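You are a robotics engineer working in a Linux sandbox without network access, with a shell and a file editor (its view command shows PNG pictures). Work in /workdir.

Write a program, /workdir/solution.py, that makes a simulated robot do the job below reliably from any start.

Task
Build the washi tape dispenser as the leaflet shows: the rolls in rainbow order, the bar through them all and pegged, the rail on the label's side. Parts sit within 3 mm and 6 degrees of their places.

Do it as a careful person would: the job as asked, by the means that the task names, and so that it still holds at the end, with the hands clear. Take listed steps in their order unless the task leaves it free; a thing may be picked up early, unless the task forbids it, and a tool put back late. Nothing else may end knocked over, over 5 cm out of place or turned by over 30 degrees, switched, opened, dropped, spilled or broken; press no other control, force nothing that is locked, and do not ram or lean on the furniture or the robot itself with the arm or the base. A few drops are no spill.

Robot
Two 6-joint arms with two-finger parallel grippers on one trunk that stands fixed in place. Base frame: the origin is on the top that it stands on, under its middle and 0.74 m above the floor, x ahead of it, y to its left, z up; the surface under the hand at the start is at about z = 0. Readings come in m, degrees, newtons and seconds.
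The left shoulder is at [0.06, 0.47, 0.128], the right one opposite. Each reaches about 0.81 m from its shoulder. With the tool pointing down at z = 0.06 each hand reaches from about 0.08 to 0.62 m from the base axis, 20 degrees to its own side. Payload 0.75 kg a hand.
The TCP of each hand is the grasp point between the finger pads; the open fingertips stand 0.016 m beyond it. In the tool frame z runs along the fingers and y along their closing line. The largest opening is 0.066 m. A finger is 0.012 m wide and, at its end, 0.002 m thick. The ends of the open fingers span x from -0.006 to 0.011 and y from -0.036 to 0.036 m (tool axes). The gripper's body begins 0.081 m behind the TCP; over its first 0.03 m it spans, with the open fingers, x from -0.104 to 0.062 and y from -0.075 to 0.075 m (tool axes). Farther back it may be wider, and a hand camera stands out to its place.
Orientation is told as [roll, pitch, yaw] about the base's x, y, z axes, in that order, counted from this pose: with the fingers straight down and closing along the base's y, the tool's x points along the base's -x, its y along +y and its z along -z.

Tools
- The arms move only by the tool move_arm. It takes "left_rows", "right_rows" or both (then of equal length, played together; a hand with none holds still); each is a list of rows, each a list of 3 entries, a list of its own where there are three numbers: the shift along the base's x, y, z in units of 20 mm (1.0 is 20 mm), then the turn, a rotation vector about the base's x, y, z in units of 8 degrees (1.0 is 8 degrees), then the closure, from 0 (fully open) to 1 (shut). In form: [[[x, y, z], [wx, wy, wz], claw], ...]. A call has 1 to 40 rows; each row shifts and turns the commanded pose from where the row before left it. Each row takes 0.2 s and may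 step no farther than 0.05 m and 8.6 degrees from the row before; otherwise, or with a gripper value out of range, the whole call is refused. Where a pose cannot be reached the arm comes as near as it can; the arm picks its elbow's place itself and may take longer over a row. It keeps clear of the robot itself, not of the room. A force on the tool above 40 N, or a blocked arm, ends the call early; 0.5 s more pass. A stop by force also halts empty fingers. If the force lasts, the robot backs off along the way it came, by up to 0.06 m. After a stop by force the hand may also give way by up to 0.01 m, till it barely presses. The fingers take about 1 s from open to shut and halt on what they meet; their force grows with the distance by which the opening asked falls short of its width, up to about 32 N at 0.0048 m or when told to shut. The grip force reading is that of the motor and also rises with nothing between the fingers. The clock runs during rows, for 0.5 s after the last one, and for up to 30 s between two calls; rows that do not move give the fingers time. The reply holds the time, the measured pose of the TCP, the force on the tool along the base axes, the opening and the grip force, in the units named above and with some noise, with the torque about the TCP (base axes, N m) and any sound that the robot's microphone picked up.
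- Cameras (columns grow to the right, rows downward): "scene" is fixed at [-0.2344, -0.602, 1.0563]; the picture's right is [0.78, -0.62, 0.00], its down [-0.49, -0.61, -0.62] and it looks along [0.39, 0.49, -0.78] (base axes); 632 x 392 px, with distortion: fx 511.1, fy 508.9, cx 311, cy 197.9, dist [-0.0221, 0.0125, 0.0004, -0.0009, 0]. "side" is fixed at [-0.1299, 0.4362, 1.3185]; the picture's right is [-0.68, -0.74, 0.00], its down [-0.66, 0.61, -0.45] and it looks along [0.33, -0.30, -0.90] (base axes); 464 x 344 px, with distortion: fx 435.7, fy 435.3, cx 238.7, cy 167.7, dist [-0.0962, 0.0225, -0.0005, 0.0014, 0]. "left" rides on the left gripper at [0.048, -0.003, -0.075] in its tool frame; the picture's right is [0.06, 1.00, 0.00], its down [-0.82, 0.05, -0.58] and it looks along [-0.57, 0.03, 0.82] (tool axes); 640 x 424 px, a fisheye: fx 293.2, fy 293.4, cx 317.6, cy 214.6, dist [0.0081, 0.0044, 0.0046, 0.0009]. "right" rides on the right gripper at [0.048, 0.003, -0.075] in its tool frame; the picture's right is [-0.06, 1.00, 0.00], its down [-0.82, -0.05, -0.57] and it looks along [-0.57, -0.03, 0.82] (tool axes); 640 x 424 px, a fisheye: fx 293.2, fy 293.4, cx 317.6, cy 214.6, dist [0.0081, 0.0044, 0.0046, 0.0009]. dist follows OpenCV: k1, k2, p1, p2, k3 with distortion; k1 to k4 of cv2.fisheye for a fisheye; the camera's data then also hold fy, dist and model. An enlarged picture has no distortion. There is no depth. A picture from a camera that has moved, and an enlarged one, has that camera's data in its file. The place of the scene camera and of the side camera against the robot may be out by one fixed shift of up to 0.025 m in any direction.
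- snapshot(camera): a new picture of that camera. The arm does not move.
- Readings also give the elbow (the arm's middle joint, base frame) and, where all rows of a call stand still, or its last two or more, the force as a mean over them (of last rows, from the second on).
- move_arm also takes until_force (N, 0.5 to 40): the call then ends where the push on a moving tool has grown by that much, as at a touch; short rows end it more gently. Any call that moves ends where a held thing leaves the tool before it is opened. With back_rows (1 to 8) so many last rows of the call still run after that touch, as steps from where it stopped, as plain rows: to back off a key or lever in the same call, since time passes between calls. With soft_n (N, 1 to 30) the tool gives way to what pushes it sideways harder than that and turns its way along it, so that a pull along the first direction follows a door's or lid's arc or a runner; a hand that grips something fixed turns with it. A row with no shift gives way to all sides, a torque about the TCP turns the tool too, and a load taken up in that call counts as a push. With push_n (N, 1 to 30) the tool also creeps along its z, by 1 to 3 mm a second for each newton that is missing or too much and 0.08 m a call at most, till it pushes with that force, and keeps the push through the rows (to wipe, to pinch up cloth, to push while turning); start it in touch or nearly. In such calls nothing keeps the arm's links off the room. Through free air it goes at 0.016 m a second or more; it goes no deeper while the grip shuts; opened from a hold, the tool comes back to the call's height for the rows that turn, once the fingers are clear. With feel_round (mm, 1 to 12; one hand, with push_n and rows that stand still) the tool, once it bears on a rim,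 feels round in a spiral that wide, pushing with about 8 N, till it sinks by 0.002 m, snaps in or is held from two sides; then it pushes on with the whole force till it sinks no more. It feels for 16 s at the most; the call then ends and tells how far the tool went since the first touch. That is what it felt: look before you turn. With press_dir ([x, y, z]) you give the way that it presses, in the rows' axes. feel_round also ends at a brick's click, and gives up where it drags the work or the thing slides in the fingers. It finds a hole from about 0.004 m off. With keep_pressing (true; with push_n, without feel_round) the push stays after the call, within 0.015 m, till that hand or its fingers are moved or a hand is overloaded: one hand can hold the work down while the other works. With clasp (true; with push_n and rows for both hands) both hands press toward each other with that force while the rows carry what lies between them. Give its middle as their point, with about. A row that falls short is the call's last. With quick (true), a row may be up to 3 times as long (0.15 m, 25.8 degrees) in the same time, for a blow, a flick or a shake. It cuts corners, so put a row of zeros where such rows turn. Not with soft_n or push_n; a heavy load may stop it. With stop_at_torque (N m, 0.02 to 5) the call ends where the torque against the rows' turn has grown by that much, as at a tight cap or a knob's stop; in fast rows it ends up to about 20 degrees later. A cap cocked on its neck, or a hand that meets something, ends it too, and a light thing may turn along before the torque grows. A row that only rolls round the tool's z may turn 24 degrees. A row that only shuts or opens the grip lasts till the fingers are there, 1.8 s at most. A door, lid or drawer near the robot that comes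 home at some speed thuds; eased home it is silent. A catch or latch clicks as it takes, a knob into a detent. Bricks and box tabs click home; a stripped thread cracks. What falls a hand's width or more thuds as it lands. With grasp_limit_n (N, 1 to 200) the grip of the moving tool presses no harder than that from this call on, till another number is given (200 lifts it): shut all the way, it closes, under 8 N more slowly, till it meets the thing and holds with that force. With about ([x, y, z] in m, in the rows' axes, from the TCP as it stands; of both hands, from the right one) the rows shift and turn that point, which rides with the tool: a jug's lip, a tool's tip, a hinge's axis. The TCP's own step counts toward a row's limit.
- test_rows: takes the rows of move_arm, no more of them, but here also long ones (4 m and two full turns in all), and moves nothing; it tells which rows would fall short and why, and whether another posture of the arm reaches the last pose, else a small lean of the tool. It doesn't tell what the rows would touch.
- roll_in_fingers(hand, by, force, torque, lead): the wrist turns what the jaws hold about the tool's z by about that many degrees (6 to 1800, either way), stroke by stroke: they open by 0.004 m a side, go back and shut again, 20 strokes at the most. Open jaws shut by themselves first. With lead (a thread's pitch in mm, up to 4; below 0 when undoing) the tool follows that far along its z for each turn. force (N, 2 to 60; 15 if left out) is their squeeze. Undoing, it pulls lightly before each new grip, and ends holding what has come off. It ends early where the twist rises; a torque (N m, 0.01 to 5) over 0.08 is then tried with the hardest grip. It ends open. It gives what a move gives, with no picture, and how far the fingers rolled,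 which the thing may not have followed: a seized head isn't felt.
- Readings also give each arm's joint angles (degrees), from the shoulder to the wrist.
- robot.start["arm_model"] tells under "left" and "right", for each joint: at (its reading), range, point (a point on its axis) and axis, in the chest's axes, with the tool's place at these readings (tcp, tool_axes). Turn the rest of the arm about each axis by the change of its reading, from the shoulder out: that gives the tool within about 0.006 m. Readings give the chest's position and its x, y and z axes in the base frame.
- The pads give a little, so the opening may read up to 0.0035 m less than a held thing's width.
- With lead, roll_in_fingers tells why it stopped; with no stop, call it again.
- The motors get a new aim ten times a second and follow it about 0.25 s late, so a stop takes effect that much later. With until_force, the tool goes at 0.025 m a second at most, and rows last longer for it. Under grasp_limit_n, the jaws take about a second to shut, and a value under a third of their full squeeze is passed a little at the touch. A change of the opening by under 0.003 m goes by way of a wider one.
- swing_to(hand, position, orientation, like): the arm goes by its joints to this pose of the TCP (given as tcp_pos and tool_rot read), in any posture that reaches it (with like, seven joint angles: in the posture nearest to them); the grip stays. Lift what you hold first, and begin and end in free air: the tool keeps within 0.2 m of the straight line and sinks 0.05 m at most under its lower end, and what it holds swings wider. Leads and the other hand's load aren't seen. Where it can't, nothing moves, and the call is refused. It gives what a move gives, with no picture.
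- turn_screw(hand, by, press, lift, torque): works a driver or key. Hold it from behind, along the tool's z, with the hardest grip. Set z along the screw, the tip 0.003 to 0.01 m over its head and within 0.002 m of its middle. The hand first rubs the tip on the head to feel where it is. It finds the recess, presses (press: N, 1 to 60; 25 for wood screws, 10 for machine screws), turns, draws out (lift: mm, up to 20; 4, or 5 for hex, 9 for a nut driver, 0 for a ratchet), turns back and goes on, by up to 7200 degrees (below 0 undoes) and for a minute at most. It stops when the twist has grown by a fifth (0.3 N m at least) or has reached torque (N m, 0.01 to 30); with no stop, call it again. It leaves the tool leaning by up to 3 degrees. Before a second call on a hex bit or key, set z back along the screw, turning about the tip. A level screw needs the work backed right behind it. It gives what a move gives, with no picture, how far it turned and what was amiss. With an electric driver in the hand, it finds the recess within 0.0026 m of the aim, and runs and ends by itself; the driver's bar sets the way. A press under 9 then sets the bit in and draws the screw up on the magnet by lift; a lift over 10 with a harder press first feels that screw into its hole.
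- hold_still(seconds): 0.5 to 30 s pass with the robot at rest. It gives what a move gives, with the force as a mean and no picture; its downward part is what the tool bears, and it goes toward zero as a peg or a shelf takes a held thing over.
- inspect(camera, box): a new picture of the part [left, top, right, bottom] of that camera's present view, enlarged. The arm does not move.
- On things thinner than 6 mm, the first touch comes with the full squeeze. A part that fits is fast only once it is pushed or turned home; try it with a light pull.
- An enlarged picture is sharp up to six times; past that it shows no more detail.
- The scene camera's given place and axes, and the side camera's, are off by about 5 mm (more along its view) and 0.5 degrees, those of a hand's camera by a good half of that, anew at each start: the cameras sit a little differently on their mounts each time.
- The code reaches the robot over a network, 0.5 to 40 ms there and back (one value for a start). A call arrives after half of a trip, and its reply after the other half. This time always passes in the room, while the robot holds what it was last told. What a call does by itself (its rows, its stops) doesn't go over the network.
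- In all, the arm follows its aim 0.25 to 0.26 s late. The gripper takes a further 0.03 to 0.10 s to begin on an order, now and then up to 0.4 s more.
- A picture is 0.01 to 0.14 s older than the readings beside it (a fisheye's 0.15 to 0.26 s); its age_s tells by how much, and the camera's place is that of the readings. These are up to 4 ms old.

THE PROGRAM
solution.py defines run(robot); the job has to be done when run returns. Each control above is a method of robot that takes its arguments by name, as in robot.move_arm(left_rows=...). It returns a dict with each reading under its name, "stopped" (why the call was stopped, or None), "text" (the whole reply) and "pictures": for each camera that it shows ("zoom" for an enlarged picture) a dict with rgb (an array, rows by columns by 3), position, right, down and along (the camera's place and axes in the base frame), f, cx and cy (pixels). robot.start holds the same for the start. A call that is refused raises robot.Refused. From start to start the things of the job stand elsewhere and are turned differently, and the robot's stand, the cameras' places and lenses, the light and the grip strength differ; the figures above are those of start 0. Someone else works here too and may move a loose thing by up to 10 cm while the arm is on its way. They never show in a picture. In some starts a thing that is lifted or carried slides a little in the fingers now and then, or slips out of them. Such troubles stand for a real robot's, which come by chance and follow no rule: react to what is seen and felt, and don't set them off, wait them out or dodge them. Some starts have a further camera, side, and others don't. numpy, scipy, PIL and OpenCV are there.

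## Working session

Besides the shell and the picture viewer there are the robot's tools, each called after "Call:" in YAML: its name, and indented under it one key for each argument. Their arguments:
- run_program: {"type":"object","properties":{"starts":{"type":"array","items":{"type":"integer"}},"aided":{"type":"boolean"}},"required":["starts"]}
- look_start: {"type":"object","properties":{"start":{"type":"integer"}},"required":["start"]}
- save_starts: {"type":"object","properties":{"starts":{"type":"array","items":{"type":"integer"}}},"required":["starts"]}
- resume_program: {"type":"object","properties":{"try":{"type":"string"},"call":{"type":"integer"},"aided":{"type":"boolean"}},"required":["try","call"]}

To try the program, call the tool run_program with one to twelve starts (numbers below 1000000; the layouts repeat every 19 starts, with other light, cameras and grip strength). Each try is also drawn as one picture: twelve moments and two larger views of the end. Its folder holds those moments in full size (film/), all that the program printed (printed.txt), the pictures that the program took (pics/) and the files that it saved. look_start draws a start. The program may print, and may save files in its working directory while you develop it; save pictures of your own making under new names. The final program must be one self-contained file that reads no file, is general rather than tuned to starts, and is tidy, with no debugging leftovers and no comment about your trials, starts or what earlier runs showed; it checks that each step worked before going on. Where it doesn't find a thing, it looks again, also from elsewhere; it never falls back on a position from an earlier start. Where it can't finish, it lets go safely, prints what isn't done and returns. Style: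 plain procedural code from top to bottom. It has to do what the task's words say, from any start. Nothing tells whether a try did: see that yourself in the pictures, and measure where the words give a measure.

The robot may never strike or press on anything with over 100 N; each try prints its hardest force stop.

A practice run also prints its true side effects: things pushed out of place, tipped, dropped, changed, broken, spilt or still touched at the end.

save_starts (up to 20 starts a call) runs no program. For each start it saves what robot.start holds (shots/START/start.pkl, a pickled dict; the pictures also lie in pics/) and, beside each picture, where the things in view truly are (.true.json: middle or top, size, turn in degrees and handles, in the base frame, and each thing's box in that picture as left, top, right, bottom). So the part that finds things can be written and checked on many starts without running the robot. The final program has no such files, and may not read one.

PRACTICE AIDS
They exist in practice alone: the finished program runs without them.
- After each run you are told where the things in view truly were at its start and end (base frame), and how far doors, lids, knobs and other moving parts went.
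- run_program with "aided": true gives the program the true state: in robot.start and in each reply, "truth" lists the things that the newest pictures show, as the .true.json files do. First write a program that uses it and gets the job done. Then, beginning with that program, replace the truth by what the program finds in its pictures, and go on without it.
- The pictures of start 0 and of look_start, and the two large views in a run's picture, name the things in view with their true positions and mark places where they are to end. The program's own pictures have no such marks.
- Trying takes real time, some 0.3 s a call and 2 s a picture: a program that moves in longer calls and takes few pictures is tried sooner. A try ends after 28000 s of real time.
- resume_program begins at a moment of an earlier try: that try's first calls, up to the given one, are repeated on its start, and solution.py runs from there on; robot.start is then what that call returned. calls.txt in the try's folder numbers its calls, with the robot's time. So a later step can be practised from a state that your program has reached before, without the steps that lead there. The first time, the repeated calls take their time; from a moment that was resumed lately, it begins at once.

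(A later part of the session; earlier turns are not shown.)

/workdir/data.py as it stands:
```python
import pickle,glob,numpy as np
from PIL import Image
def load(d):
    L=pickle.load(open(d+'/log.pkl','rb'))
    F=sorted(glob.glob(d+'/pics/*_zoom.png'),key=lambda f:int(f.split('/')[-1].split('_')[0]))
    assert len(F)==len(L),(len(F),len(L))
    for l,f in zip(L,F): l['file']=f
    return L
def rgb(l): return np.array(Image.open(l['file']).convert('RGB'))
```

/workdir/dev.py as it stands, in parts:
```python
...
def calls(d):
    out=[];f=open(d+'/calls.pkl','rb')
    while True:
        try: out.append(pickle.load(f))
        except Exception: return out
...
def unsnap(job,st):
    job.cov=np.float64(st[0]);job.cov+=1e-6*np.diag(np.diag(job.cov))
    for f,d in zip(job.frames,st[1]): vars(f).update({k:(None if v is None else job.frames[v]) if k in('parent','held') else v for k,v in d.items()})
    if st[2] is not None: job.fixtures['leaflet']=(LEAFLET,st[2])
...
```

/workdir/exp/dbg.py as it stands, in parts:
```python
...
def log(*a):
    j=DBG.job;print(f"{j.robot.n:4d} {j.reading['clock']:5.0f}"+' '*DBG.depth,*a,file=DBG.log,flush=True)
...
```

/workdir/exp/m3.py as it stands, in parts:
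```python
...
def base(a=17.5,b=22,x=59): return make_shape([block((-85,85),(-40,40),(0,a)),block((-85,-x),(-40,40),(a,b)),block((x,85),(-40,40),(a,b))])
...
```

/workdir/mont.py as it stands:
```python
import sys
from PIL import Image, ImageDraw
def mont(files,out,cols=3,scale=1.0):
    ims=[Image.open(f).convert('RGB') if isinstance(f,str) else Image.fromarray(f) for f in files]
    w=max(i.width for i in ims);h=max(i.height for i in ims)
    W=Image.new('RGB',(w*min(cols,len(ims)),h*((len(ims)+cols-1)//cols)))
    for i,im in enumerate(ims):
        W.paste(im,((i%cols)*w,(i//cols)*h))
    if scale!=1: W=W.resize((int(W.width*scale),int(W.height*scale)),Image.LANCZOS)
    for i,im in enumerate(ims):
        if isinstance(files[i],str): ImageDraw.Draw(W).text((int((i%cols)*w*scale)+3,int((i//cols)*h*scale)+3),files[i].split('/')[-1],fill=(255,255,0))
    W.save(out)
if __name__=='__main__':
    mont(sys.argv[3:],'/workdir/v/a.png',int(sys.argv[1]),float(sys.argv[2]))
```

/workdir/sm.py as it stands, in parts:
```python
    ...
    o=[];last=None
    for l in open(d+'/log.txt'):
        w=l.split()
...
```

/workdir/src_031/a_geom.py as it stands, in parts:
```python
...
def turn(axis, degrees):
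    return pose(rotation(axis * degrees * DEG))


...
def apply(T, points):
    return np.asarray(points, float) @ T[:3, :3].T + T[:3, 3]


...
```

```bash
cd /workdir && ./py anom.py 031 | cut -c1-260 | head -80
```

```text
031_start107 {} {'bar': [1.0, -0.3, 38.0], 'rail': [0.6, -22.1, 63.0]} [('dispenser base', 37, 25.0)]
031_start111 {} {'bar': [0.8, 0.6, 38.0], 'rail': [1.0, -21.4, 63.0]} []
031_start112 {} {'bar': [1.9, -0.7, 38.0], 'rail': [-0.4, -22.5, 63.0]} []
031_start76 {} {'bar': [-1.7, -1.0, 38.0], 'rail': [0.9, -22.3, 63.0]} [('dispenser base', 23, 10.0)]
031_start77 {} {'bar': [2.0, 0.0, 38.0], 'rail': [0.4, -23.0, 63.0]} []
031_start80 {} {'bar': [-1.2, -0.7, 38.0], 'rail': [0.7, -23.1, 63.0]} []
031_start81 {} {'bar': [1.3, -1.8, 38.0], 'rail': [0.7, -24.2, 63.0]} [('dispenser base', 11, 8.0), ('parts holder', 3, 1.0)]
031_start82 {'bar': ((605, 41), (605, 41), 1)} {'bar': [-1.0, -0.0, 38.0], 'rail': [-0.2, -22.0, 63.0]} []
031_start83 {} {'bar': [0.0, 0.0, 38.0], 'rail': [-1.1, -22.1, 63.0]} []
031_start85 {} {'bar': [0.0, 0.0, 38.0], 'rail': [-1.1, -23.1, 63.0]} [('dispenser base', 4, 1.0)]
031_start86 {} {'bar': [0.0, 0.0, 38.0], 'rail': [-0.2, -22.1, 63.0]} []
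031_start87 {} {'bar': [-0.3, -0.9, 38.0], 'rail': [-0.9, -23.1, 63.0]} []
```

```bash
cd /workdir; grep -n "^def " src/k_job.py src/j_skill.py | cut -c1-150
```

```text
src/k_job.py:5:def steps_of(job):
src/k_job.py:43:def suits(job, steps, T):
src/k_job.py:59:def base_shift(job, steps):
src/k_job.py:73:def make_room(job, steps):
src/k_job.py:93:def look_over(job, steps):
src/k_job.py:107:def centre_bar(job, pegs):
src/k_job.py:131:def clear_hands(job):
src/k_job.py:138:def persist(job, work, *details):
src/k_job.py:152:def run(robot):
src/j_skill.py:8:def level_spin(job, thing):
src/j_skill.py:15:def sight(job, arm, thing, neighbours=False):
src/j_skill.py:25:def in_fingers(job, arm, thing, grip):
src/j_skill.py:34:def holds(arm):
src/j_skill.py:38:def take_hold(job, arm, thing, grip):
src/j_skill.py:68:def back_out(job, arm):
src/j_skill.py:74:def let_go(job, arm):
src/j_skill.py:81:def check_hold(job, arm, viewer):
src/j_skill.py:99:def pick_up(job, step):
src/j_skill.py:115:def present_grip(arm):
src/j_skill.py:119:def put_down(job, arm):
src/j_skill.py:128:def hand_over(job, step, giver):
src/j_skill.py:143:def seat_of(step):
src/j_skill.py:152:def along_base(step, vector):
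src/j_skill.py:156:def tipped(degrees):
src/j_skill.py:162:def tool_for(step, out, aside=0 * X):
src/j_skill.py:173:def is_in_place(step, leeway=2.6):
src/j_skill.py:180:def mouth_of(step, out):
src/j_skill.py:185:def nearest_same(step):
src/j_skill.py:191:def off_seat(step):
src/j_skill.py:197:def short_of(step):
src/j_skill.py:203:def is_threaded(step):
src/j_skill.py:211:def gauge_depth(job, step):
src/j_skill.py:232:def watch(job, step, arms):
src/j_skill.py:242:def post_watcher(job, step, arms):
src/j_skill.py:259:def keep_in_sight(job, step, arms, choosy=True):
src/j_skill.py:270:def line_up(job, step, arms, gate, aside):
src/j_skill.py:280:def across(step, a, b):
src/j_skill.py:285:def choose_cant(job, step, arm):
src/j_skill.py:295:def hook_in(job, step, arm, aside):
src/j_skill.py:304:def swayed(step, out, aside, shares):
src/j_skill.py:310:def wiggle(job, step, arm, out, aside):
src/j_skill.py:320:def tap(job, step, arm, out, aside):
src/j_skill.py:334:def gives_way(job, step, arms, gate, out, aside):
src/j_skill.py:346:def has_room(job, step, arm):
src/j_skill.py:352:def pass_gate(job, step, arms, gate):
src/j_skill.py:374:def set_out(job, step, arms):
src/j_skill.py:389:def leave(job, step, arm, T):
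src/j_skill.py:397:def fit_in(job, step, arm):
src/j_skill.py:416:def carry_on(job, step, arm):
src/j_skill.py:432:def size_up(job, step):
src/j_skill.py:442:def mount(job, step):
src/j_skill.py:460:def recover(job):
```

```bash
cd /workdir && cat src/k_job.py
```

```text
# ---------------------------------------------------------------- the job

def steps_of(job):
    """The leaflet's steps. A part comes along one of its ways; start, gates and end are mm short of its seat:
    where it sets out, where its nose meets an opening and where it is let go. What lies within focus mm of the
    opening is watched from one of the sides. The part is lined up within mm and degrees at its hovers before
    an opening, and pushed in by probe mm at first.
    It feels for an opening tipped by cant degrees, by grope mm aside and by feel, within sway (mm, mm, degrees).
    It may be held with a squeeze (N) so light that it gives way in the fingers rather than lever the bar up.
    In its seat it has play (mm and degrees, about its own axes)."""
    flanks, ends = [0.7 * Z + s * Y for s in BOTH], (('first', -1), ('second', 1))
    usual = dict(base=job.things['base'], bar=job.things['bar'], ways=[Z], way=Z, sides=flanks, hovers=[5], probe=9,
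                 focus=45, cant=0, feel=wiggle, squeeze=None, strung=False)

    def step(name, seat, play, mm, degrees, marks=(), **fields):
        job.things[name].seat, job.things[name].play = seat, spread(*map(np.array, play))
        return Record(part=job.things[name], mm=np.array(mm), degrees=np.array(degrees), eyes=[],
                      marks=[(job.things[thing], point) for thing, point in marks], **usual | fields)

    cheeks = [step(end + ' cheek', shift(CHEEK_X * s, 0, 36.6), play=((0.7, 0.5, 0.25), (0.5, 1.2, 0.6)),
                   mm=(0.35, 0.6, 1.5), degrees=(1.5, 1.5, 0.7), nose=29, start=45, gates=[15], end=-3,
                   grope=0.6, sway=(3, 3, 1.2), cant=6, strung=True) for end, s in ends]
    rolls = [step(colour + ' roll', shift(POCKET_PITCH * (k - 2.5), 0, 33) @ turn(Y, 90), play=((0.35, 1.3, 0.6), 1.5),
                  mm=(0.5, 0.5, 3), degrees=1.2, nose=21, start=60, gates=[17], end=0,
                  grope=0.8, sway=(3, 2, 0), strung=True, sides=[side + s * X for side in flanks for s in BOTH])
             for k, colour in enumerate(RAINBOW)]
    bar = step('bar', shift(z=37), play=((1.5, 0.6, 0.3), (0.7, 0.2, 0.4)),
               mm=0.6, degrees=0.45, nose=91, start=180, gates=[161, 100, 29], end=0,
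               grope=2.5, sway=(3, 3, 0), ways=[X, -X], way=X, sides=[0.2 * Z + s * Y for s in BOTH])
    pegs = [step(end + ' peg', shift(HOLE_X * s, 0, 40.9), play=((3, 0.8, 0.4), 1.5),
                 mm=(0.5, 0.5, 1), degrees=3, nose=14, start=45, gates=[14], end=6, squeeze=1, focus=14,
                 grope=1.2, feel=None, hovers=[5, 0.5], probe=5, sides=[*flanks, 0.7 * Z + s * X],
                 marks=[('bar', (HOLE_X * s, 0, 3.9))]) for end, s in ends]
    rail = step('rail', shift(0, -22.6, 62.7), play=((0.8, 0.6, 0.3), (2, 0.2, 0.4)),
                mm=(0.4, 0.4, 1.5), degrees=(1, 1, 0.3), nose=10, start=35, gates=[11], end=-3,
                grope=0.6, feel=tap, sway=(2.4, 2.2, 0.8), sides=[1.5 * Z + s * X for s in BOTH],
                marks=[(end + ' cheek', (0, -22.6, 26.1)) for end, _ in ends])
    return [*cheeks, *rolls, bar, *pegs, rail]


def suits(job, steps, T):
    """Whether every step could be done at ease with the base at the pose T."""
    stages, base = [], job.things['base']
    for step in steps:
        stages.append((step, saved_belief(job)))
        put_frame(job, step.part, base, seat_of(step))
        step.part.found = True
    easy = True
    for step, stage in stages[::-1]:
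        restore_belief(job, stage)
        base.T = T
        easy = easy and placing_costs(job, step, step.part.grips).min() < 5
    restore_belief(job, stages[0][1])
    return easy


def base_shift(job, steps):
    """The least slide of the base to where it suits: the arm, the grip and the poses on the way, or None."""
    base = job.things['base']
    others = obstacles(job, base)
    room = min(12, clearance([(BASE, base.T)], others) - 1)
    slides = np.array(list(itertools.product(range(-120, 121, 20), range(-120, 121, 20), range(-78, 79, 13))))
    for x, y, yaw in slides[np.argsort(np.linalg.norm(slides / (45, 45, 28), axis=1))[1:700]]:
        poses = [shift(k * x, k * y) @ base.T @ turn(Z, k * yaw) for k in np.linspace(0, 1, 6)]
        if all(clearance([(BASE, T)], others) > room for T in poses) and all(suits(job, steps, T) for T in poses[-2:]):
            for a, n in cheapest(hold_costs(job, base, base.grips, poses, Z).max(1), 1):
                return job.arms[a], base.grips[n], poses
    return None


def make_room(job, steps):
    """Slides the base a little if it stands where the hands could not do every step."""
    base = job.things['base']
    for _ in range(3):
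        get_to_know(job, base)
        plan = None if suits(job, steps, base.T) else base_shift(job, steps)
        if plan is None:
            return
        arm, grip, poses = plan
        go_home(job, other_arm(job, arm))
        take_hold(job, arm, base, grip)
        tools, arm.held = [T @ inverse(poses[0]) @ world(arm.tool) for T in poses[1:]], None
        put_frame(job, base, None, poses[-1])
        loosen(job, base, level_doubt(base, (7, 7, 0.1), (0.1, 0.1, 6)))
        follow(job, (arm, [joints_to(arm, T) for T in tools]), free=False)
        follow(job, (arm, [arm.q]), free=False)
        let_go(job, arm)
        base.found = sight(job, arm, base)


def look_over(job, steps):
    """Sees from both sides whether the parts of these steps are still in their seats."""
    base, views = job.things['base'], []
    get_to_know(job, base)
    for s in BOTH:
        points = apply(world(base), block((-85, 0, 85), (-25, 0, 25), [75]))
        views += go_and_see(job, points, [Z + 0.7 * s * world(base)[:3, 1]], 200, 120, views)
    follow_base(job, views, base)
    for step in steps:
        fits = tracks(job, views, step.part)
        if fits and not is_sure(step.part, fits):
            step.part.seated = step.part.known = False


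def centre_bar(job, pegs):
    """Slides the bar back to the middle by one of its pegs if it has crept to one side."""
    for step in pegs:
        mount(job, step)
    for step in (3 * pegs)[:3]:
        crept = np.mean([(each.part.T - each.part.seat)[0, 3] for each in pegs])
        if abs(crept) < 1.7:
            break
        arm, grip = first_grip(job, step.part, np.zeros((1, 1, 1)), Z * 3.5)
        go_home(job, other_arm(job, arm))
        step.part.seated = False
        take_hold(job, arm, step.part, grip)
        raised = shift(z=3.5) @ world(arm.tool)
        goal = shift(*along_base(step, -X * (crept + 0.6 * np.sign(crept)))) @ raised
        try:
            slide(job, arm, raised, free=False)
            settle(job, arm, goal, goal[:3, 3], (0.5, 1, 1.5), 2)
        finally:
            step.bar.T = step.bar.seat
            leave(job, step, arm, seat_of(step))
        mount(job, step)
        look_over(job, pegs)


def clear_hands(job):
    for arm in job.arms:
        if arm.held:
            put_down(job, arm)
    recover(job)


def persist(job, work, *details):
    """Tries a piece of work several times over; says whether it got done."""
    for attempt in range(7):
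        try:
            if attempt:
                recover(job)
            if attempt < 6:
                work(job, *details)
                return True
        except (Setback, job.robot.Refused) as setback:
            print(setback)
    return False


def run(robot):
    job = make_job(robot)
    steps = steps_of(job)
    works = [(get_bearings,), (make_room, steps)]
    for stage in (steps[:8], steps[:10], steps[:11], steps):
        mounts = [(mount, step) for step in stage]
        works += [*mounts, (look_over, stage), *mounts, (centre_bar, stage[9:11])]
    for work in works:
        if not persist(job, *work):
            break
    persist(job, clear_hands)
    undone = [step.part.name for step in steps if not step.part.seated]
    print('Not in place: ' + ', '.join(undone) if undone else 'The dispenser is built.')
```

```bash
cd /workdir && cat anom.py; cat rel.py; ls runs | tail -14; ls runs/031_start77 | head; cat build.sh
```

```text
# anom.py runglob : seated parts that left their seat (truth), final offsets, things moved
from dev import *
for d in sorted(glob.glob(f'/workdir/runs/{sys.argv[1]}*')):
    C=calls(d);base=None;seated=set();ev={};first={};last={};fin={}
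    for i,(n,kw,r) in enumerate(C):
        T=r.get('truth') or [];base=next((t for t in T if 'base' in t['name']),base)
        for t in T:
            nm=t['name'].split()[-1]
            if nm in('holder','rest','leaflet','base'): first.setdefault(t['name'],t);last[t['name']]=t;continue
            if not any('base' in t['name'] for t in T): continue
            p=apply(turn(Z,-base['yaw']),1000*np.subtract(t['centre'],[*base['centre'][:2],0]))
            if nm in('bar','rail'):
                fin[nm]=p
                z={'bar':38,'rail':63}[nm]
                if abs(p[0])<3 and abs(p[2]-z)<1.1: seated.add(nm)
                elif nm=='bar' and nm in seated and (p[2]>z+2.5): ev.setdefault(nm,[]).append((i,round(p[2])))
    print(d.split('/')[-1],{k:(v[0],v[-1],len(v)) for k,v in ev.items()},{k:v.round(1).tolist() for k,v in fin.items()},[(k,round(1000*np.linalg.norm(np.subtract(t['centre'],last[k]['centre']))),last[k]['yaw']-t['yaw']) for k,t in first.items() if np.linalg.norm(np.subtract(t['centre'],last[k]['centre']))>.003])
# rel.py run name a b : truth of a thing in the base's frame over calls
from dev import *
R=Run(sys.argv[1]);last=None;base=None
for i,(n,kw,r) in enumerate(R.C):
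    T=r.get('truth') or []
    base=next((t for t in T if 'base' in t['name']),base)
    if not int(sys.argv[3])<=i<=int(sys.argv[4]): continue
    o=[(apply(turn(Z,-base['yaw']),1000*np.subtract(t['centre'],[*base['centre'][:2],0])).round(1).tolist(),t['tilt']) for t in T if sys.argv[2] in t['name']]
    if o and o!=last: print(i,*o,end=' | ')
    last=o or last
029_start68
030_start68
031_start107
031_start111
031_start112
031_start76
031_start77
031_start80
031_start81
031_start82
031_start83
031_start85
031_start86
031_start87
calls.pkl
calls.txt
film
film.png
log.txt
pics
printed.txt
solution.py
states.pkl
#!/bin/sh
# build.sh [extra files]: concatenates the sources
cd /workdir; cat src/*.py "$@" > solution.py
```

```bash
cd /workdir && cat runs/031_start77/printed.txt | cut -c1-300 | tail -10; cat exp/dbg.py | cut -c1-200 | head -120
```

```text
The dispenser is built.


import traceback
np.set_printoptions(precision=1,suppress=True,linewidth=220)
DBG=Record(job=None,log=None,states=None,depth=0,quiet=0)
def log(*a):
    j=DBG.job;print(f"{j.robot.n:4d} {j.reading['clock']:5.0f}"+' '*DBG.depth,*a,file=DBG.log,flush=True)
def s6(v): return np.r_[v[:3],v[3:]/DEG]
def snap(job):
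    ix={id(f):k for k,f in enumerate(job.frames)}
    return np.float32(job.cov),[{k:(ix.get(id(v)) if k in('parent','held') else v) for k,v in vars(f).items() if k in('T','parent','held','q','offset','width','table','found','known','astray','seated'
def hook(name,before=None,after=None):
    f=globals()[name]
    def g(*a,**k):
        if before: log(name,before(*a,**k))
        DBG.depth+=1;t=time.process_time()
        try: r=f(*a,**k)
        except Setback as e:
            if not hasattr(e,'told'): e.told=1;log('SETBACK',e)
            raise
        finally: DBG.depth-=1
        m=after(r,*a,**k) if after else None
        t=time.process_time()-t
        if m is not None: log(name,'->',m,'[%.0fs]'%t if t>3 else '')
        return r
    globals()[name]=g
def _job(r,robot):
    DBG.job=r;DBG.log=open('log.txt','w');DBG.states=open('states.pkl','wb')
def _view(v,job,arm,*a,**k):
    v.n=job.robot.n;pickle.dump((v.n,snap(job)),DBG.states);DBG.states.flush()
_tracks=tracks
def tracks(job,views,thing):
    fits=[];o=[]
    for v in views:
        recall(job,v);A=relative(job,thing,v.arm.camera)[0];f=_tracks(job,[v],thing);fits+=f
        o.append(f'{v.arm.side[0]}{v.n}:'+('s%.2f c%.2f L%.0f d%.1f/%.1f'%(f[0].support,f[0].colour,f[0].length,*gap(A,f[0].T)) if f else '-'))
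    if len(views)<5 and DBG.quiet<2 and not (DBG.quiet and thing.name!='base' and all(map(is_good,fits))): log('see',thing.name,*o)
    return fits
_follow_base=follow_base
def follow_base(*a):
    DBG.quiet=1
    try: _follow_base(*a)
    finally: DBG.quiet=0
hook('wiggle',lambda j,s,*a:'%.1f'%short_of(s),lambda r,j,s,*a:'%.1f'%short_of(s))
def gtxt(g): return f'pad{apply(g.T,PADS[:3,3])} z{g.T[:3,2]} y{g.T[:3,1]}'
def err(arm,goal,point):
    T=world(arm.tool);return np.r_[apply(T@inverse(goal),point)-point,rotvec(T[:3,:3]@goal[:3,:3].T)/DEG]
hook('make_job',after=_job);hook('take_view',after=_view)
hook('mount',lambda job,s:s.part.name,lambda r,job,s:f'DONE {s.part.name}')
_mount=mount
def mount(job,s):
    if not s.part.seated: _mount(job,s)
hook('find',after=lambda r,job,v,t:f'{t.name} {world(t)[:3,3]} z{world(t)[:3,2]}' if r else f'{t.name} NO')
hook('choose_twin',after=lambda r,job,v,t:None if r else f'{t.name} UNSURE')
hook('take_hold',lambda job,a,t,g:f'{a.side} {t.name} {gtxt(g)} q{joints_to(a,world(t)@g.T)/DEG}',lambda r,job,a,t,g:f'width {a.width:.1f}')
hook('check_hold',after=lambda r,job,a,v:f'w{a.width:.1f} off{s6(step_of(inverse(PADS)@a.held.T@a.grip.T@PADS))}')
hook('settle',after=lambda r,job,a,g,p,*x,**k:f'{err(a,g,p)}' if r else None)
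hook('slide',after=lambda r,job,a,g,*x,**k:f'{err(a,g,g[:3,3])}')
hook('watch',after=lambda r,job,s,*a:f'{s6(off_seat(s))}'+('' if all(r) else f' {r}'))
hook('fit_in',lambda job,s,a:f'{a.side} {gtxt(present_grip(a))} q{joints_to(a,tool_for(s,0))/DEG}')
hook('grip_values',after=lambda r,*a:r.min(2).ravel());hook('first_grip',after=lambda r,*a:'');hook('search',lambda j,t:t.name)
hook('put_down',lambda j,a:a.side);hook('base_shift',after=lambda r,*a:r and f'{s6(step_of(inverse(r[2][0])@r[2][-1]))}');hook('pass_gate',lambda j,s,a,g:g)
hook('post_watcher',after=lambda r,job,s,a:apply(inverse(world(s.base)),s.eyes[-1])-s.part.seat[:3,3] if len(a)>1 else 'NONE');hook('gives_way',after=lambda r,job,s,a,gate,out,aside:f'{r} {out} {short
_run=run
def run(robot):
    try: _run(Recorder(robot))
    except Exception: print(traceback.format_exc()[-700:])
hook('gauge_depth',after=lambda r,j,s:s6(off_seat(s)));hook('centre_bar',lambda j,P:[round((p.part.T-p.part.seat)[0,3],1) for p in P],lambda r,j,P:[round((p.part.T-p.part.seat)[0,3],1) for p in P])
_lose=lose;_restore=restore_belief;_gauge=gauge_depth;_put=put_frame
def put_frame(job,f,*a):
    if getattr(DBG,'g',0): DBG.quiet=2
    _put(job,f,*a)
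def gauge_depth(*a):
    DBG.g=1
    try: _gauge(*a)
    finally: DBG.g=DBG.quiet=0
hook('tap',lambda j,s,*a:'%.1f'%short_of(s),lambda r,j,s,*a:'%.1f'%short_of(s))
```

```bash
cd /workdir && cat > fin.py <<'E'
# fin.py runglob : last truth of pegs/bar in base frame vs belief
from dev import *
import subprocess
for d in sorted(glob.glob(f'/workdir/runs/{sys.argv[1]}*')):
    C=calls(d);out=None
    for n,kw,r in C[::-1]:
        T=r.get('truth') or [];base=next((t for t in T if 'base' in t['name']),None)
        P=[t for t in T if 'peg' in t['name'] or t['name'].endswith('bar')]
        K=[t for t in T if 'cheek' in t['name']]
        if base and len(P)==3:
            out=[(t['name'][-3:],apply(turn(Z,-base['yaw']),1000*np.subtract(t['centre'],[*base['centre'][:2],0])).round(1).tolist(),t.get('tilt')) for t in P];break
    L=[l for l in open(d+'/log.txt') if 'centre_bar' in l]
    print(d[-8:],out,[l.split('centre_bar')[1].strip().replace('np.float64','') for l in L if '[]' not in l][1::2])
E
./py fin.py 031
```

```text
start107 [('peg', [79.4, -0.2, 41.0], 0), ('peg', [-78.7, -1.0, 41.0], 0), ('bar', [1.0, -0.3, 38.0], 0)] ['-> [(-1.3)]', '-> [(-0.2), (-0.2)]', '-> [(0.0), (-0.1)]']
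start111 [('peg', [80.4, 2.2, 41.0], 0), ('peg', [-77.5, -1.0, 41.0], 0), ('bar', [0.8, 0.6, 38.0], 0)] ['-> [(0.1)]', '-> [(1.3), (0.5)]', '-> [(1.5), (0.9)]']
start112 [('peg', [79.8, 0.1, 41.0], 0), ('peg', [-77.1, -1.2, 41.0], 0), ('bar', [1.9, -0.7, 38.0], 0)] ['-> [(0.5)]', '-> [(1.4), (0.1)]', '-> [(1.8), (0.5)]']
_start76 [('peg', [-80.5, -1.2, 41.0], 0), ('peg', [77.9, -0.3, 41.0], 0), ('bar', [-1.7, -1.0, 38.0], 0)] ['-> [(-0.8)]', '-> [(-0.9), (-1.0)]', '-> [(-1.2), (-1.5)]']
_start77 [('peg', [-78.0, 1.6, 41.0], 0), ('peg', [80.0, -1.6, 41.0], 0), ('bar', [2.0, 0.0, 38.0], 0)] ['-> [(0.8)]', '-> [(1.6), (1.3)]', '-> [(1.5), (1.4)]']
_start80 [('peg', [78.2, 0.5, 41.0], 0), ('peg', [-80.4, -0.9, 41.0], 0), ('bar', [-1.2, -0.7, 38.0], 0)] ['-> [(-0.6)]', '-> [(-0.9), (-1.5)]', '-> [(-1.0), (-1.6)]']
_start81 [('peg', [-77.4, -0.7, 41.0], 0), ('peg', [79.6, -1.5, 41.0], 0), ('bar', [1.3, -1.8, 38.0], 0)] ['-> [(1.4)] [4s]', '-> [(1.0), (-0.7)]', '-> [(1.5), (-0.0)]']
_start82 [('peg', [77.1, -1.3, 41.0], 0), ('peg', [-80.1, 2.2, 41.0], 0), ('bar', [-1.0, -0.0, 38.0], 0)] ['-> [(0.7)] [4s]', '-> [(0.5), (-1.0)]', '-> [(-0.3), (-1.2)]']
_start83 [('peg', [-78.5, 1.9, 41.0], 0), ('peg', [78.6, -1.0, 41.0], 0), ('bar', [0.0, 0.0, 38.0], 0)] ['-> [(0.4)]', '-> [(0.8), (1.0)]', '-> [(0.6), (0.4)]']
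_start85 [('peg', [79.8, -0.4, 41.0], 0), ('peg', [-79.3, -1.6, 41.0], 0), ('bar', [0.0, 0.0, 38.0], 0)] ['-> [(0.8)]', '-> [(0.9), (0.7)]', '-> [(0.7), (1.2)]']
_start86 [('peg', [-79.4, -0.2, 41.0], 0), ('peg', [79.4, 0.2, 41.0], 0), ('bar', [0.0, 0.0, 38.0], 0)] ['-> [(-0.5)]', '-> [(0.0), (0.3)]', '-> [(-0.1), (-0.0)]']
_start87 [('peg', [-79.5, -1.9, 41.0], 0), ('peg', [79.7, -0.3, 41.0], 0), ('bar', [-0.3, -0.9, 38.0], 0)] ['-> [(1.4)]', '-> [(-0.1), (0.5)] [3s]', '-> [(-0.2), (0.2)]']
```

```bash
cd /workdir && for d in runs/02[2-9]_* runs/03*; do [ -f $d/log.txt ] && awk -v d=$d '/centre_bar \[/{a=$0;s=$1} /centre_bar ->/{ if ($1-s>3) print d, a, " ==> ", $0}' $d/log.txt; done | sed 's/np.float64//g' | cut -c1-200; ./py fin.py 02[45] | cut -c1-200
```

```text
runs/022_start42 2218  2430 centre_bar [(0.1)]  ==>  2406  2614 centre_bar -> [(0.9)] [18s]
runs/022_start44  718   983 centre_bar [(-2.3)]  ==>   746  1028 centre_bar -> [(0.8)] [4s]
runs/022_start44  988  1347 centre_bar [(0.4), (0.7)]  ==>  1016  1393 centre_bar -> [(-0.6), (0.2)] [4s]
runs/024_start59 1525  1895 centre_bar [(-10.3), (-2.3)]  ==>  1629  2027 centre_bar -> [(-1.3), (-0.9)] [13s]
runs/024_start60  714   951 centre_bar [(-2.6)]  ==>   740   988 centre_bar -> [(0.7)] [7s]
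runs/024_start60  910  1229 centre_bar [(-2.8), (-1.4)]  ==>   937  1270 centre_bar -> [(-0.5), (-0.8)] [8s]
runs/024_start63  752   999 centre_bar [(2.0), (1.9)]  ==>   784  1047 centre_bar -> [(-0.2), (-1.0)] [5s]
runs/024_start69  806  1118 centre_bar [(2.5), (1.4)]  ==>   832  1160 centre_bar -> [(0.6), (-0.2)] [6s]
runs/025_start64  910  1228 centre_bar [(1.9), (2.5)]  ==>   939  1277 centre_bar -> [(-0.7), (-0.4)] [4s]
runs/025_start71  834  1149 centre_bar [(2.4), (2.4)]  ==>   861  1191 centre_bar -> [(-0.4), (-0.1)] [3s]
runs/025_start78  649   839 centre_bar [(1.4), (2.1)]  ==>   675   877 centre_bar -> [(-0.7), (0.2)] [4s]
runs/025_start88  818  1107 centre_bar [(1.7), (2.4)]  ==>   847  1153 centre_bar -> [(0.3), (1.4)] [4s]
runs/031_start81  594   773 centre_bar [(-1.8)]  ==>   624   814 centre_bar -> [(1.4)] [4s]
runs/031_start82  686   934 centre_bar [(-1.9)]  ==>   715   977 centre_bar -> [(0.7)] [4s]
runs/031_start87  835  1119 centre_bar [(2.0), (2.3)]  ==>   862  1161 centre_bar -> [(-0.1), (0.5)] [3s]
_start57 [('peg', [-78.7, 0.3, 41.0], 0), ('peg', [80.0, 1.5, 41.0], 0), ('bar', [0.9, 0.5, 38.0], 0)] ['-> [(-0.2)]', '-> [(0.2), (0.9)]', '-> [(0.2), (0.3)]']
_start58 [('peg', [-78.1, 1.3, 41.0], 0), ('peg', [81.1, -1.2, 41.0], 0), ('bar', [2.0, -0.9, 38.0], 0)] ['-> [(1.1)]', '-> [(1.4), (0.7)]', '-> [(1.6), (1.7)]']
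_start59 [('peg', [-80.5, -0.5, 41.0], 0), ('peg', [77.9, -1.9, 41.0], 0), ('bar', [-1.2, -0.7, 38.0], 0)] ['-> [(-0.7)]', '-> [(-1.3), (-0.9)] [13s]', '-> [(-1.1), (-0.8)]']
_start60 [('peg', [-78.9, -0.6, 41.0], 0), ('peg', [78.9, 0.6, 41.0], 0), ('bar', [-1.4, -0.4, 38.0], 0)] ['-> [(0.7)] [7s]', '-> [(1.1), (-0.0)]', '-> [(-0.5), (-0.8)] [8s]']
_start61 [('peg', [80.1, -0.1, 41.0], 0), ('peg', [-78.8, 0.8, 41.0], 0), ('bar', [1.0, -0.3, 38.0], 0)] ['-> [(-0.2)]', '-> [(0.7), (1.5)]', '-> [(1.2), (1.8)]']
_start62 [('peg', [-79.6, 0.2, 41.0], 0), ('peg', [77.6, -1.1, 41.0], 0), ('bar', [-2.0, -0.9, 38.0], 0)] ['-> [(-0.4)]', '-> [(-0.8), (-1.9)]', '-> [(-0.8), (-1.4)]']
_start63 [('peg', [79.0, 0.8, 41.0], 0), ('peg', [-79.1, 1.2, 41.0], 0), ('bar', [-0.0, 1.0, 38.0], 0)] ['-> [(1.0)]', '-> [(-0.2), (-1.0)] [5s]', '-> [(0.7), (-0.1)]']
_start66 [('peg', [81.0, 0.4, 41.0], 0), ('peg', [-78.2, 0.5, 41.0], 0), ('bar', [1.0, 0.3, 38.0], 0)] ['-> [(-0.2)]', '-> [(0.8), (1.6)]', '-> [(0.8), (1.4)]']
_start67 [('peg', [78.4, -0.9, 41.0], 0), ('peg', [-80.1, -0.7, 41.0], 0), ('bar', [-1.3, -0.6, 38.0], 0)] ['-> [(0.1)]', '-> [(-0.6), (-1.1)]', '-> [(-0.7), (-1.0)]']
_start69 [('peg', [79.4, 1.2, 41.0], 0), ('peg', [-78.2, -0.5, 41.0], 0), ('bar', [0.3, 1.0, 38.0], 0)] ['-> [(1.6)]', '-> [(0.6), (-0.2)] [6s]', '-> [(1.0), (0.4)]']
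_start73 [('peg', [78.0, -1.1, 41.0], 0), ('peg', [-78.7, 0.5, 41.0], 0), ('bar', [-0.8, -0.6, 38.0], 0)] ['-> [(0.9)]', '-> [(0.8), (-0.7)]', '-> [(0.4), (-0.5)]']
_start74 [('peg', [79.5, 0.6, 41.0], 0), ('peg', [-79.5, -0.6, 41.0], 0), ('bar', [0.0, 0.0, 38.0], 0)] ['-> [(0.7)]', '-> [(1.0), (0.0)]', '-> [(-0.6), (-0.2)]']
_start64 [('peg', [-79.9, -0.9, 41.0], 0), ('peg', [77.9, 1.2, 41.0], 0), ('bar', [-1.0, 0.1, 38.0], 0)] ['-> [(0.8)]', '-> [(1.3), (2.1)]', '-> [(-0.7), (-0.4)] [4s]']
_start65 [('peg', [-80.0, 0.4, 41.0], 0), ('peg', [79.0, -0.4, 41.0], 0), ('bar', [-1.0, 0.0, 38.0], 0)] ['-> [(-1.3)]', '-> [(-1.1), (-0.8)]', '-> [(-1.0), (-0.7)]']
_start68 [('peg', [-79.1, -2.4, 41.0], 0), ('peg', [80.3, -0.2, 41.0], 0), ('bar', [0.6, -1.3, 38.0], 0)] ['-> [(0.0)]', '-> [(0.1), (0.3)]', '-> [(0.1), (0.7)]']
_start70 [('peg', [-80.3, -1.6, 41.0], 0), ('peg', [78.8, -0.1, 41.0], 0), ('bar', [-0.9, -0.3, 38.0], 0)] ['-> [(-0.7)]', '-> [(0.8), (1.3)]', '-> [(-0.3), (-0.1)]']
_start71 [('peg', [-80.2, -1.0, 41.0], 0), ('peg', [78.3, -0.2, 41.0], 0), ('bar', [-1.0, -0.1, 38.0], 0)] ['-> [(1.0)]', '-> [(1.6), (1.5)]', '-> [(-0.4), (-0.1)] [3s]']
_start72 [('peg', [78.8, -1.2, 41.0], 0), ('peg', [-79.2, 2.0, 41.0], 0), ('bar', [0.9, 0.5, 38.0], 0)] ['-> [(-1.0)]', '-> [(0.3), (0.2)]', '-> [(0.4), (-0.3)]']
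_start75 [('peg', [-79.0, 0.0, 41.0], 0), ('peg', [79.0, -0.0, 41.0], 0), ('bar', [0.0, 0.0, 38.0], 0)] ['-> [(-0.2)]', '-> [(0.5), (0.7)]', '-> [(0.6), (0.3)]']
_start78 [('peg', [-80.1, -1.3, 41.0], 0), ('peg', [79.6, -0.6, 41.0], 0), ('bar', [-0.3, -1.0, 38.0], 0)] ['-> [(0.9)]', '-> [(-0.7), (0.2)] [4s]', '-> [(-0.8), (-0.1)]']
_start79 [('peg', [-79.2, 0.2, 41.0], 0), ('peg', [79.2, -0.2, 41.0], 0), ('bar', [-0.9, 0.5, 38.0], 0)] ['-> [(1.0)]', '-> [(0.2), (-0.3)]', '-> [(0.2), (0.5)]']
_start88 [('peg', [79.4, -0.2, 41.0], 0), ('peg', [-80.0, -1.7, 41.0], 0), ('bar', [0.0, 0.0, 38.0], 0)] ['-> [(1.0)]', '-> [(0.3), (1.4)] [4s]', '-> [(-0.3), (0.3)]']
_start92 [('peg', [80.3, 0.8, 41.0], 0), ('peg', [-78.1, -0.3, 41.0], 0), ('bar', [1.4, -0.1, 38.0], 0)] ['-> [(0.5)]', '-> [(0.6), (0.6)]', '-> [(0.9), (1.0)]']
_start93 [('peg', [13.0, -370.9, 6.0], 90), ('peg', [-130.3, -42.3, 13.0], 144), ('bar', [0.4, 0.9, 38.0], 0)] []
```

```bash
cd /workdir && sed -i 's/if abs(crept) < 1.7:/if abs(crept) < 1.5:/' src/k_job.py && ./build.sh && ./py lint.py a | tail -1; ./build.sh; wc solution.py; tail -22 solution.py; grep -n "truth\|open(\|pickle" solution.py
```

```text
unused {'FINGERTIP', 'run'} long []
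  2153  13702 103249 solution.py
                recover(job)
            if attempt < 6:
                work(job, *details)
                return True
        except (Setback, job.robot.Refused) as setback:
            print(setback)
    return False


def run(robot):
    job = make_job(robot)
    steps = steps_of(job)
    works = [(get_bearings,), (make_room, steps)]
    for stage in (steps[:8], steps[:10], steps[:11], steps):
        mounts = [(mount, step) for step in stage]
        works += [*mounts, (look_over, stage), *mounts, (centre_bar, stage[9:11])]
    for work in works:
        if not persist(job, *work):
            break
    persist(job, clear_hands)
    undone = [step.part.name for step in steps if not step.part.seated]
    print('Not in place: ' + ', '.join(undone) if undone else 'The dispenser is built.')
```

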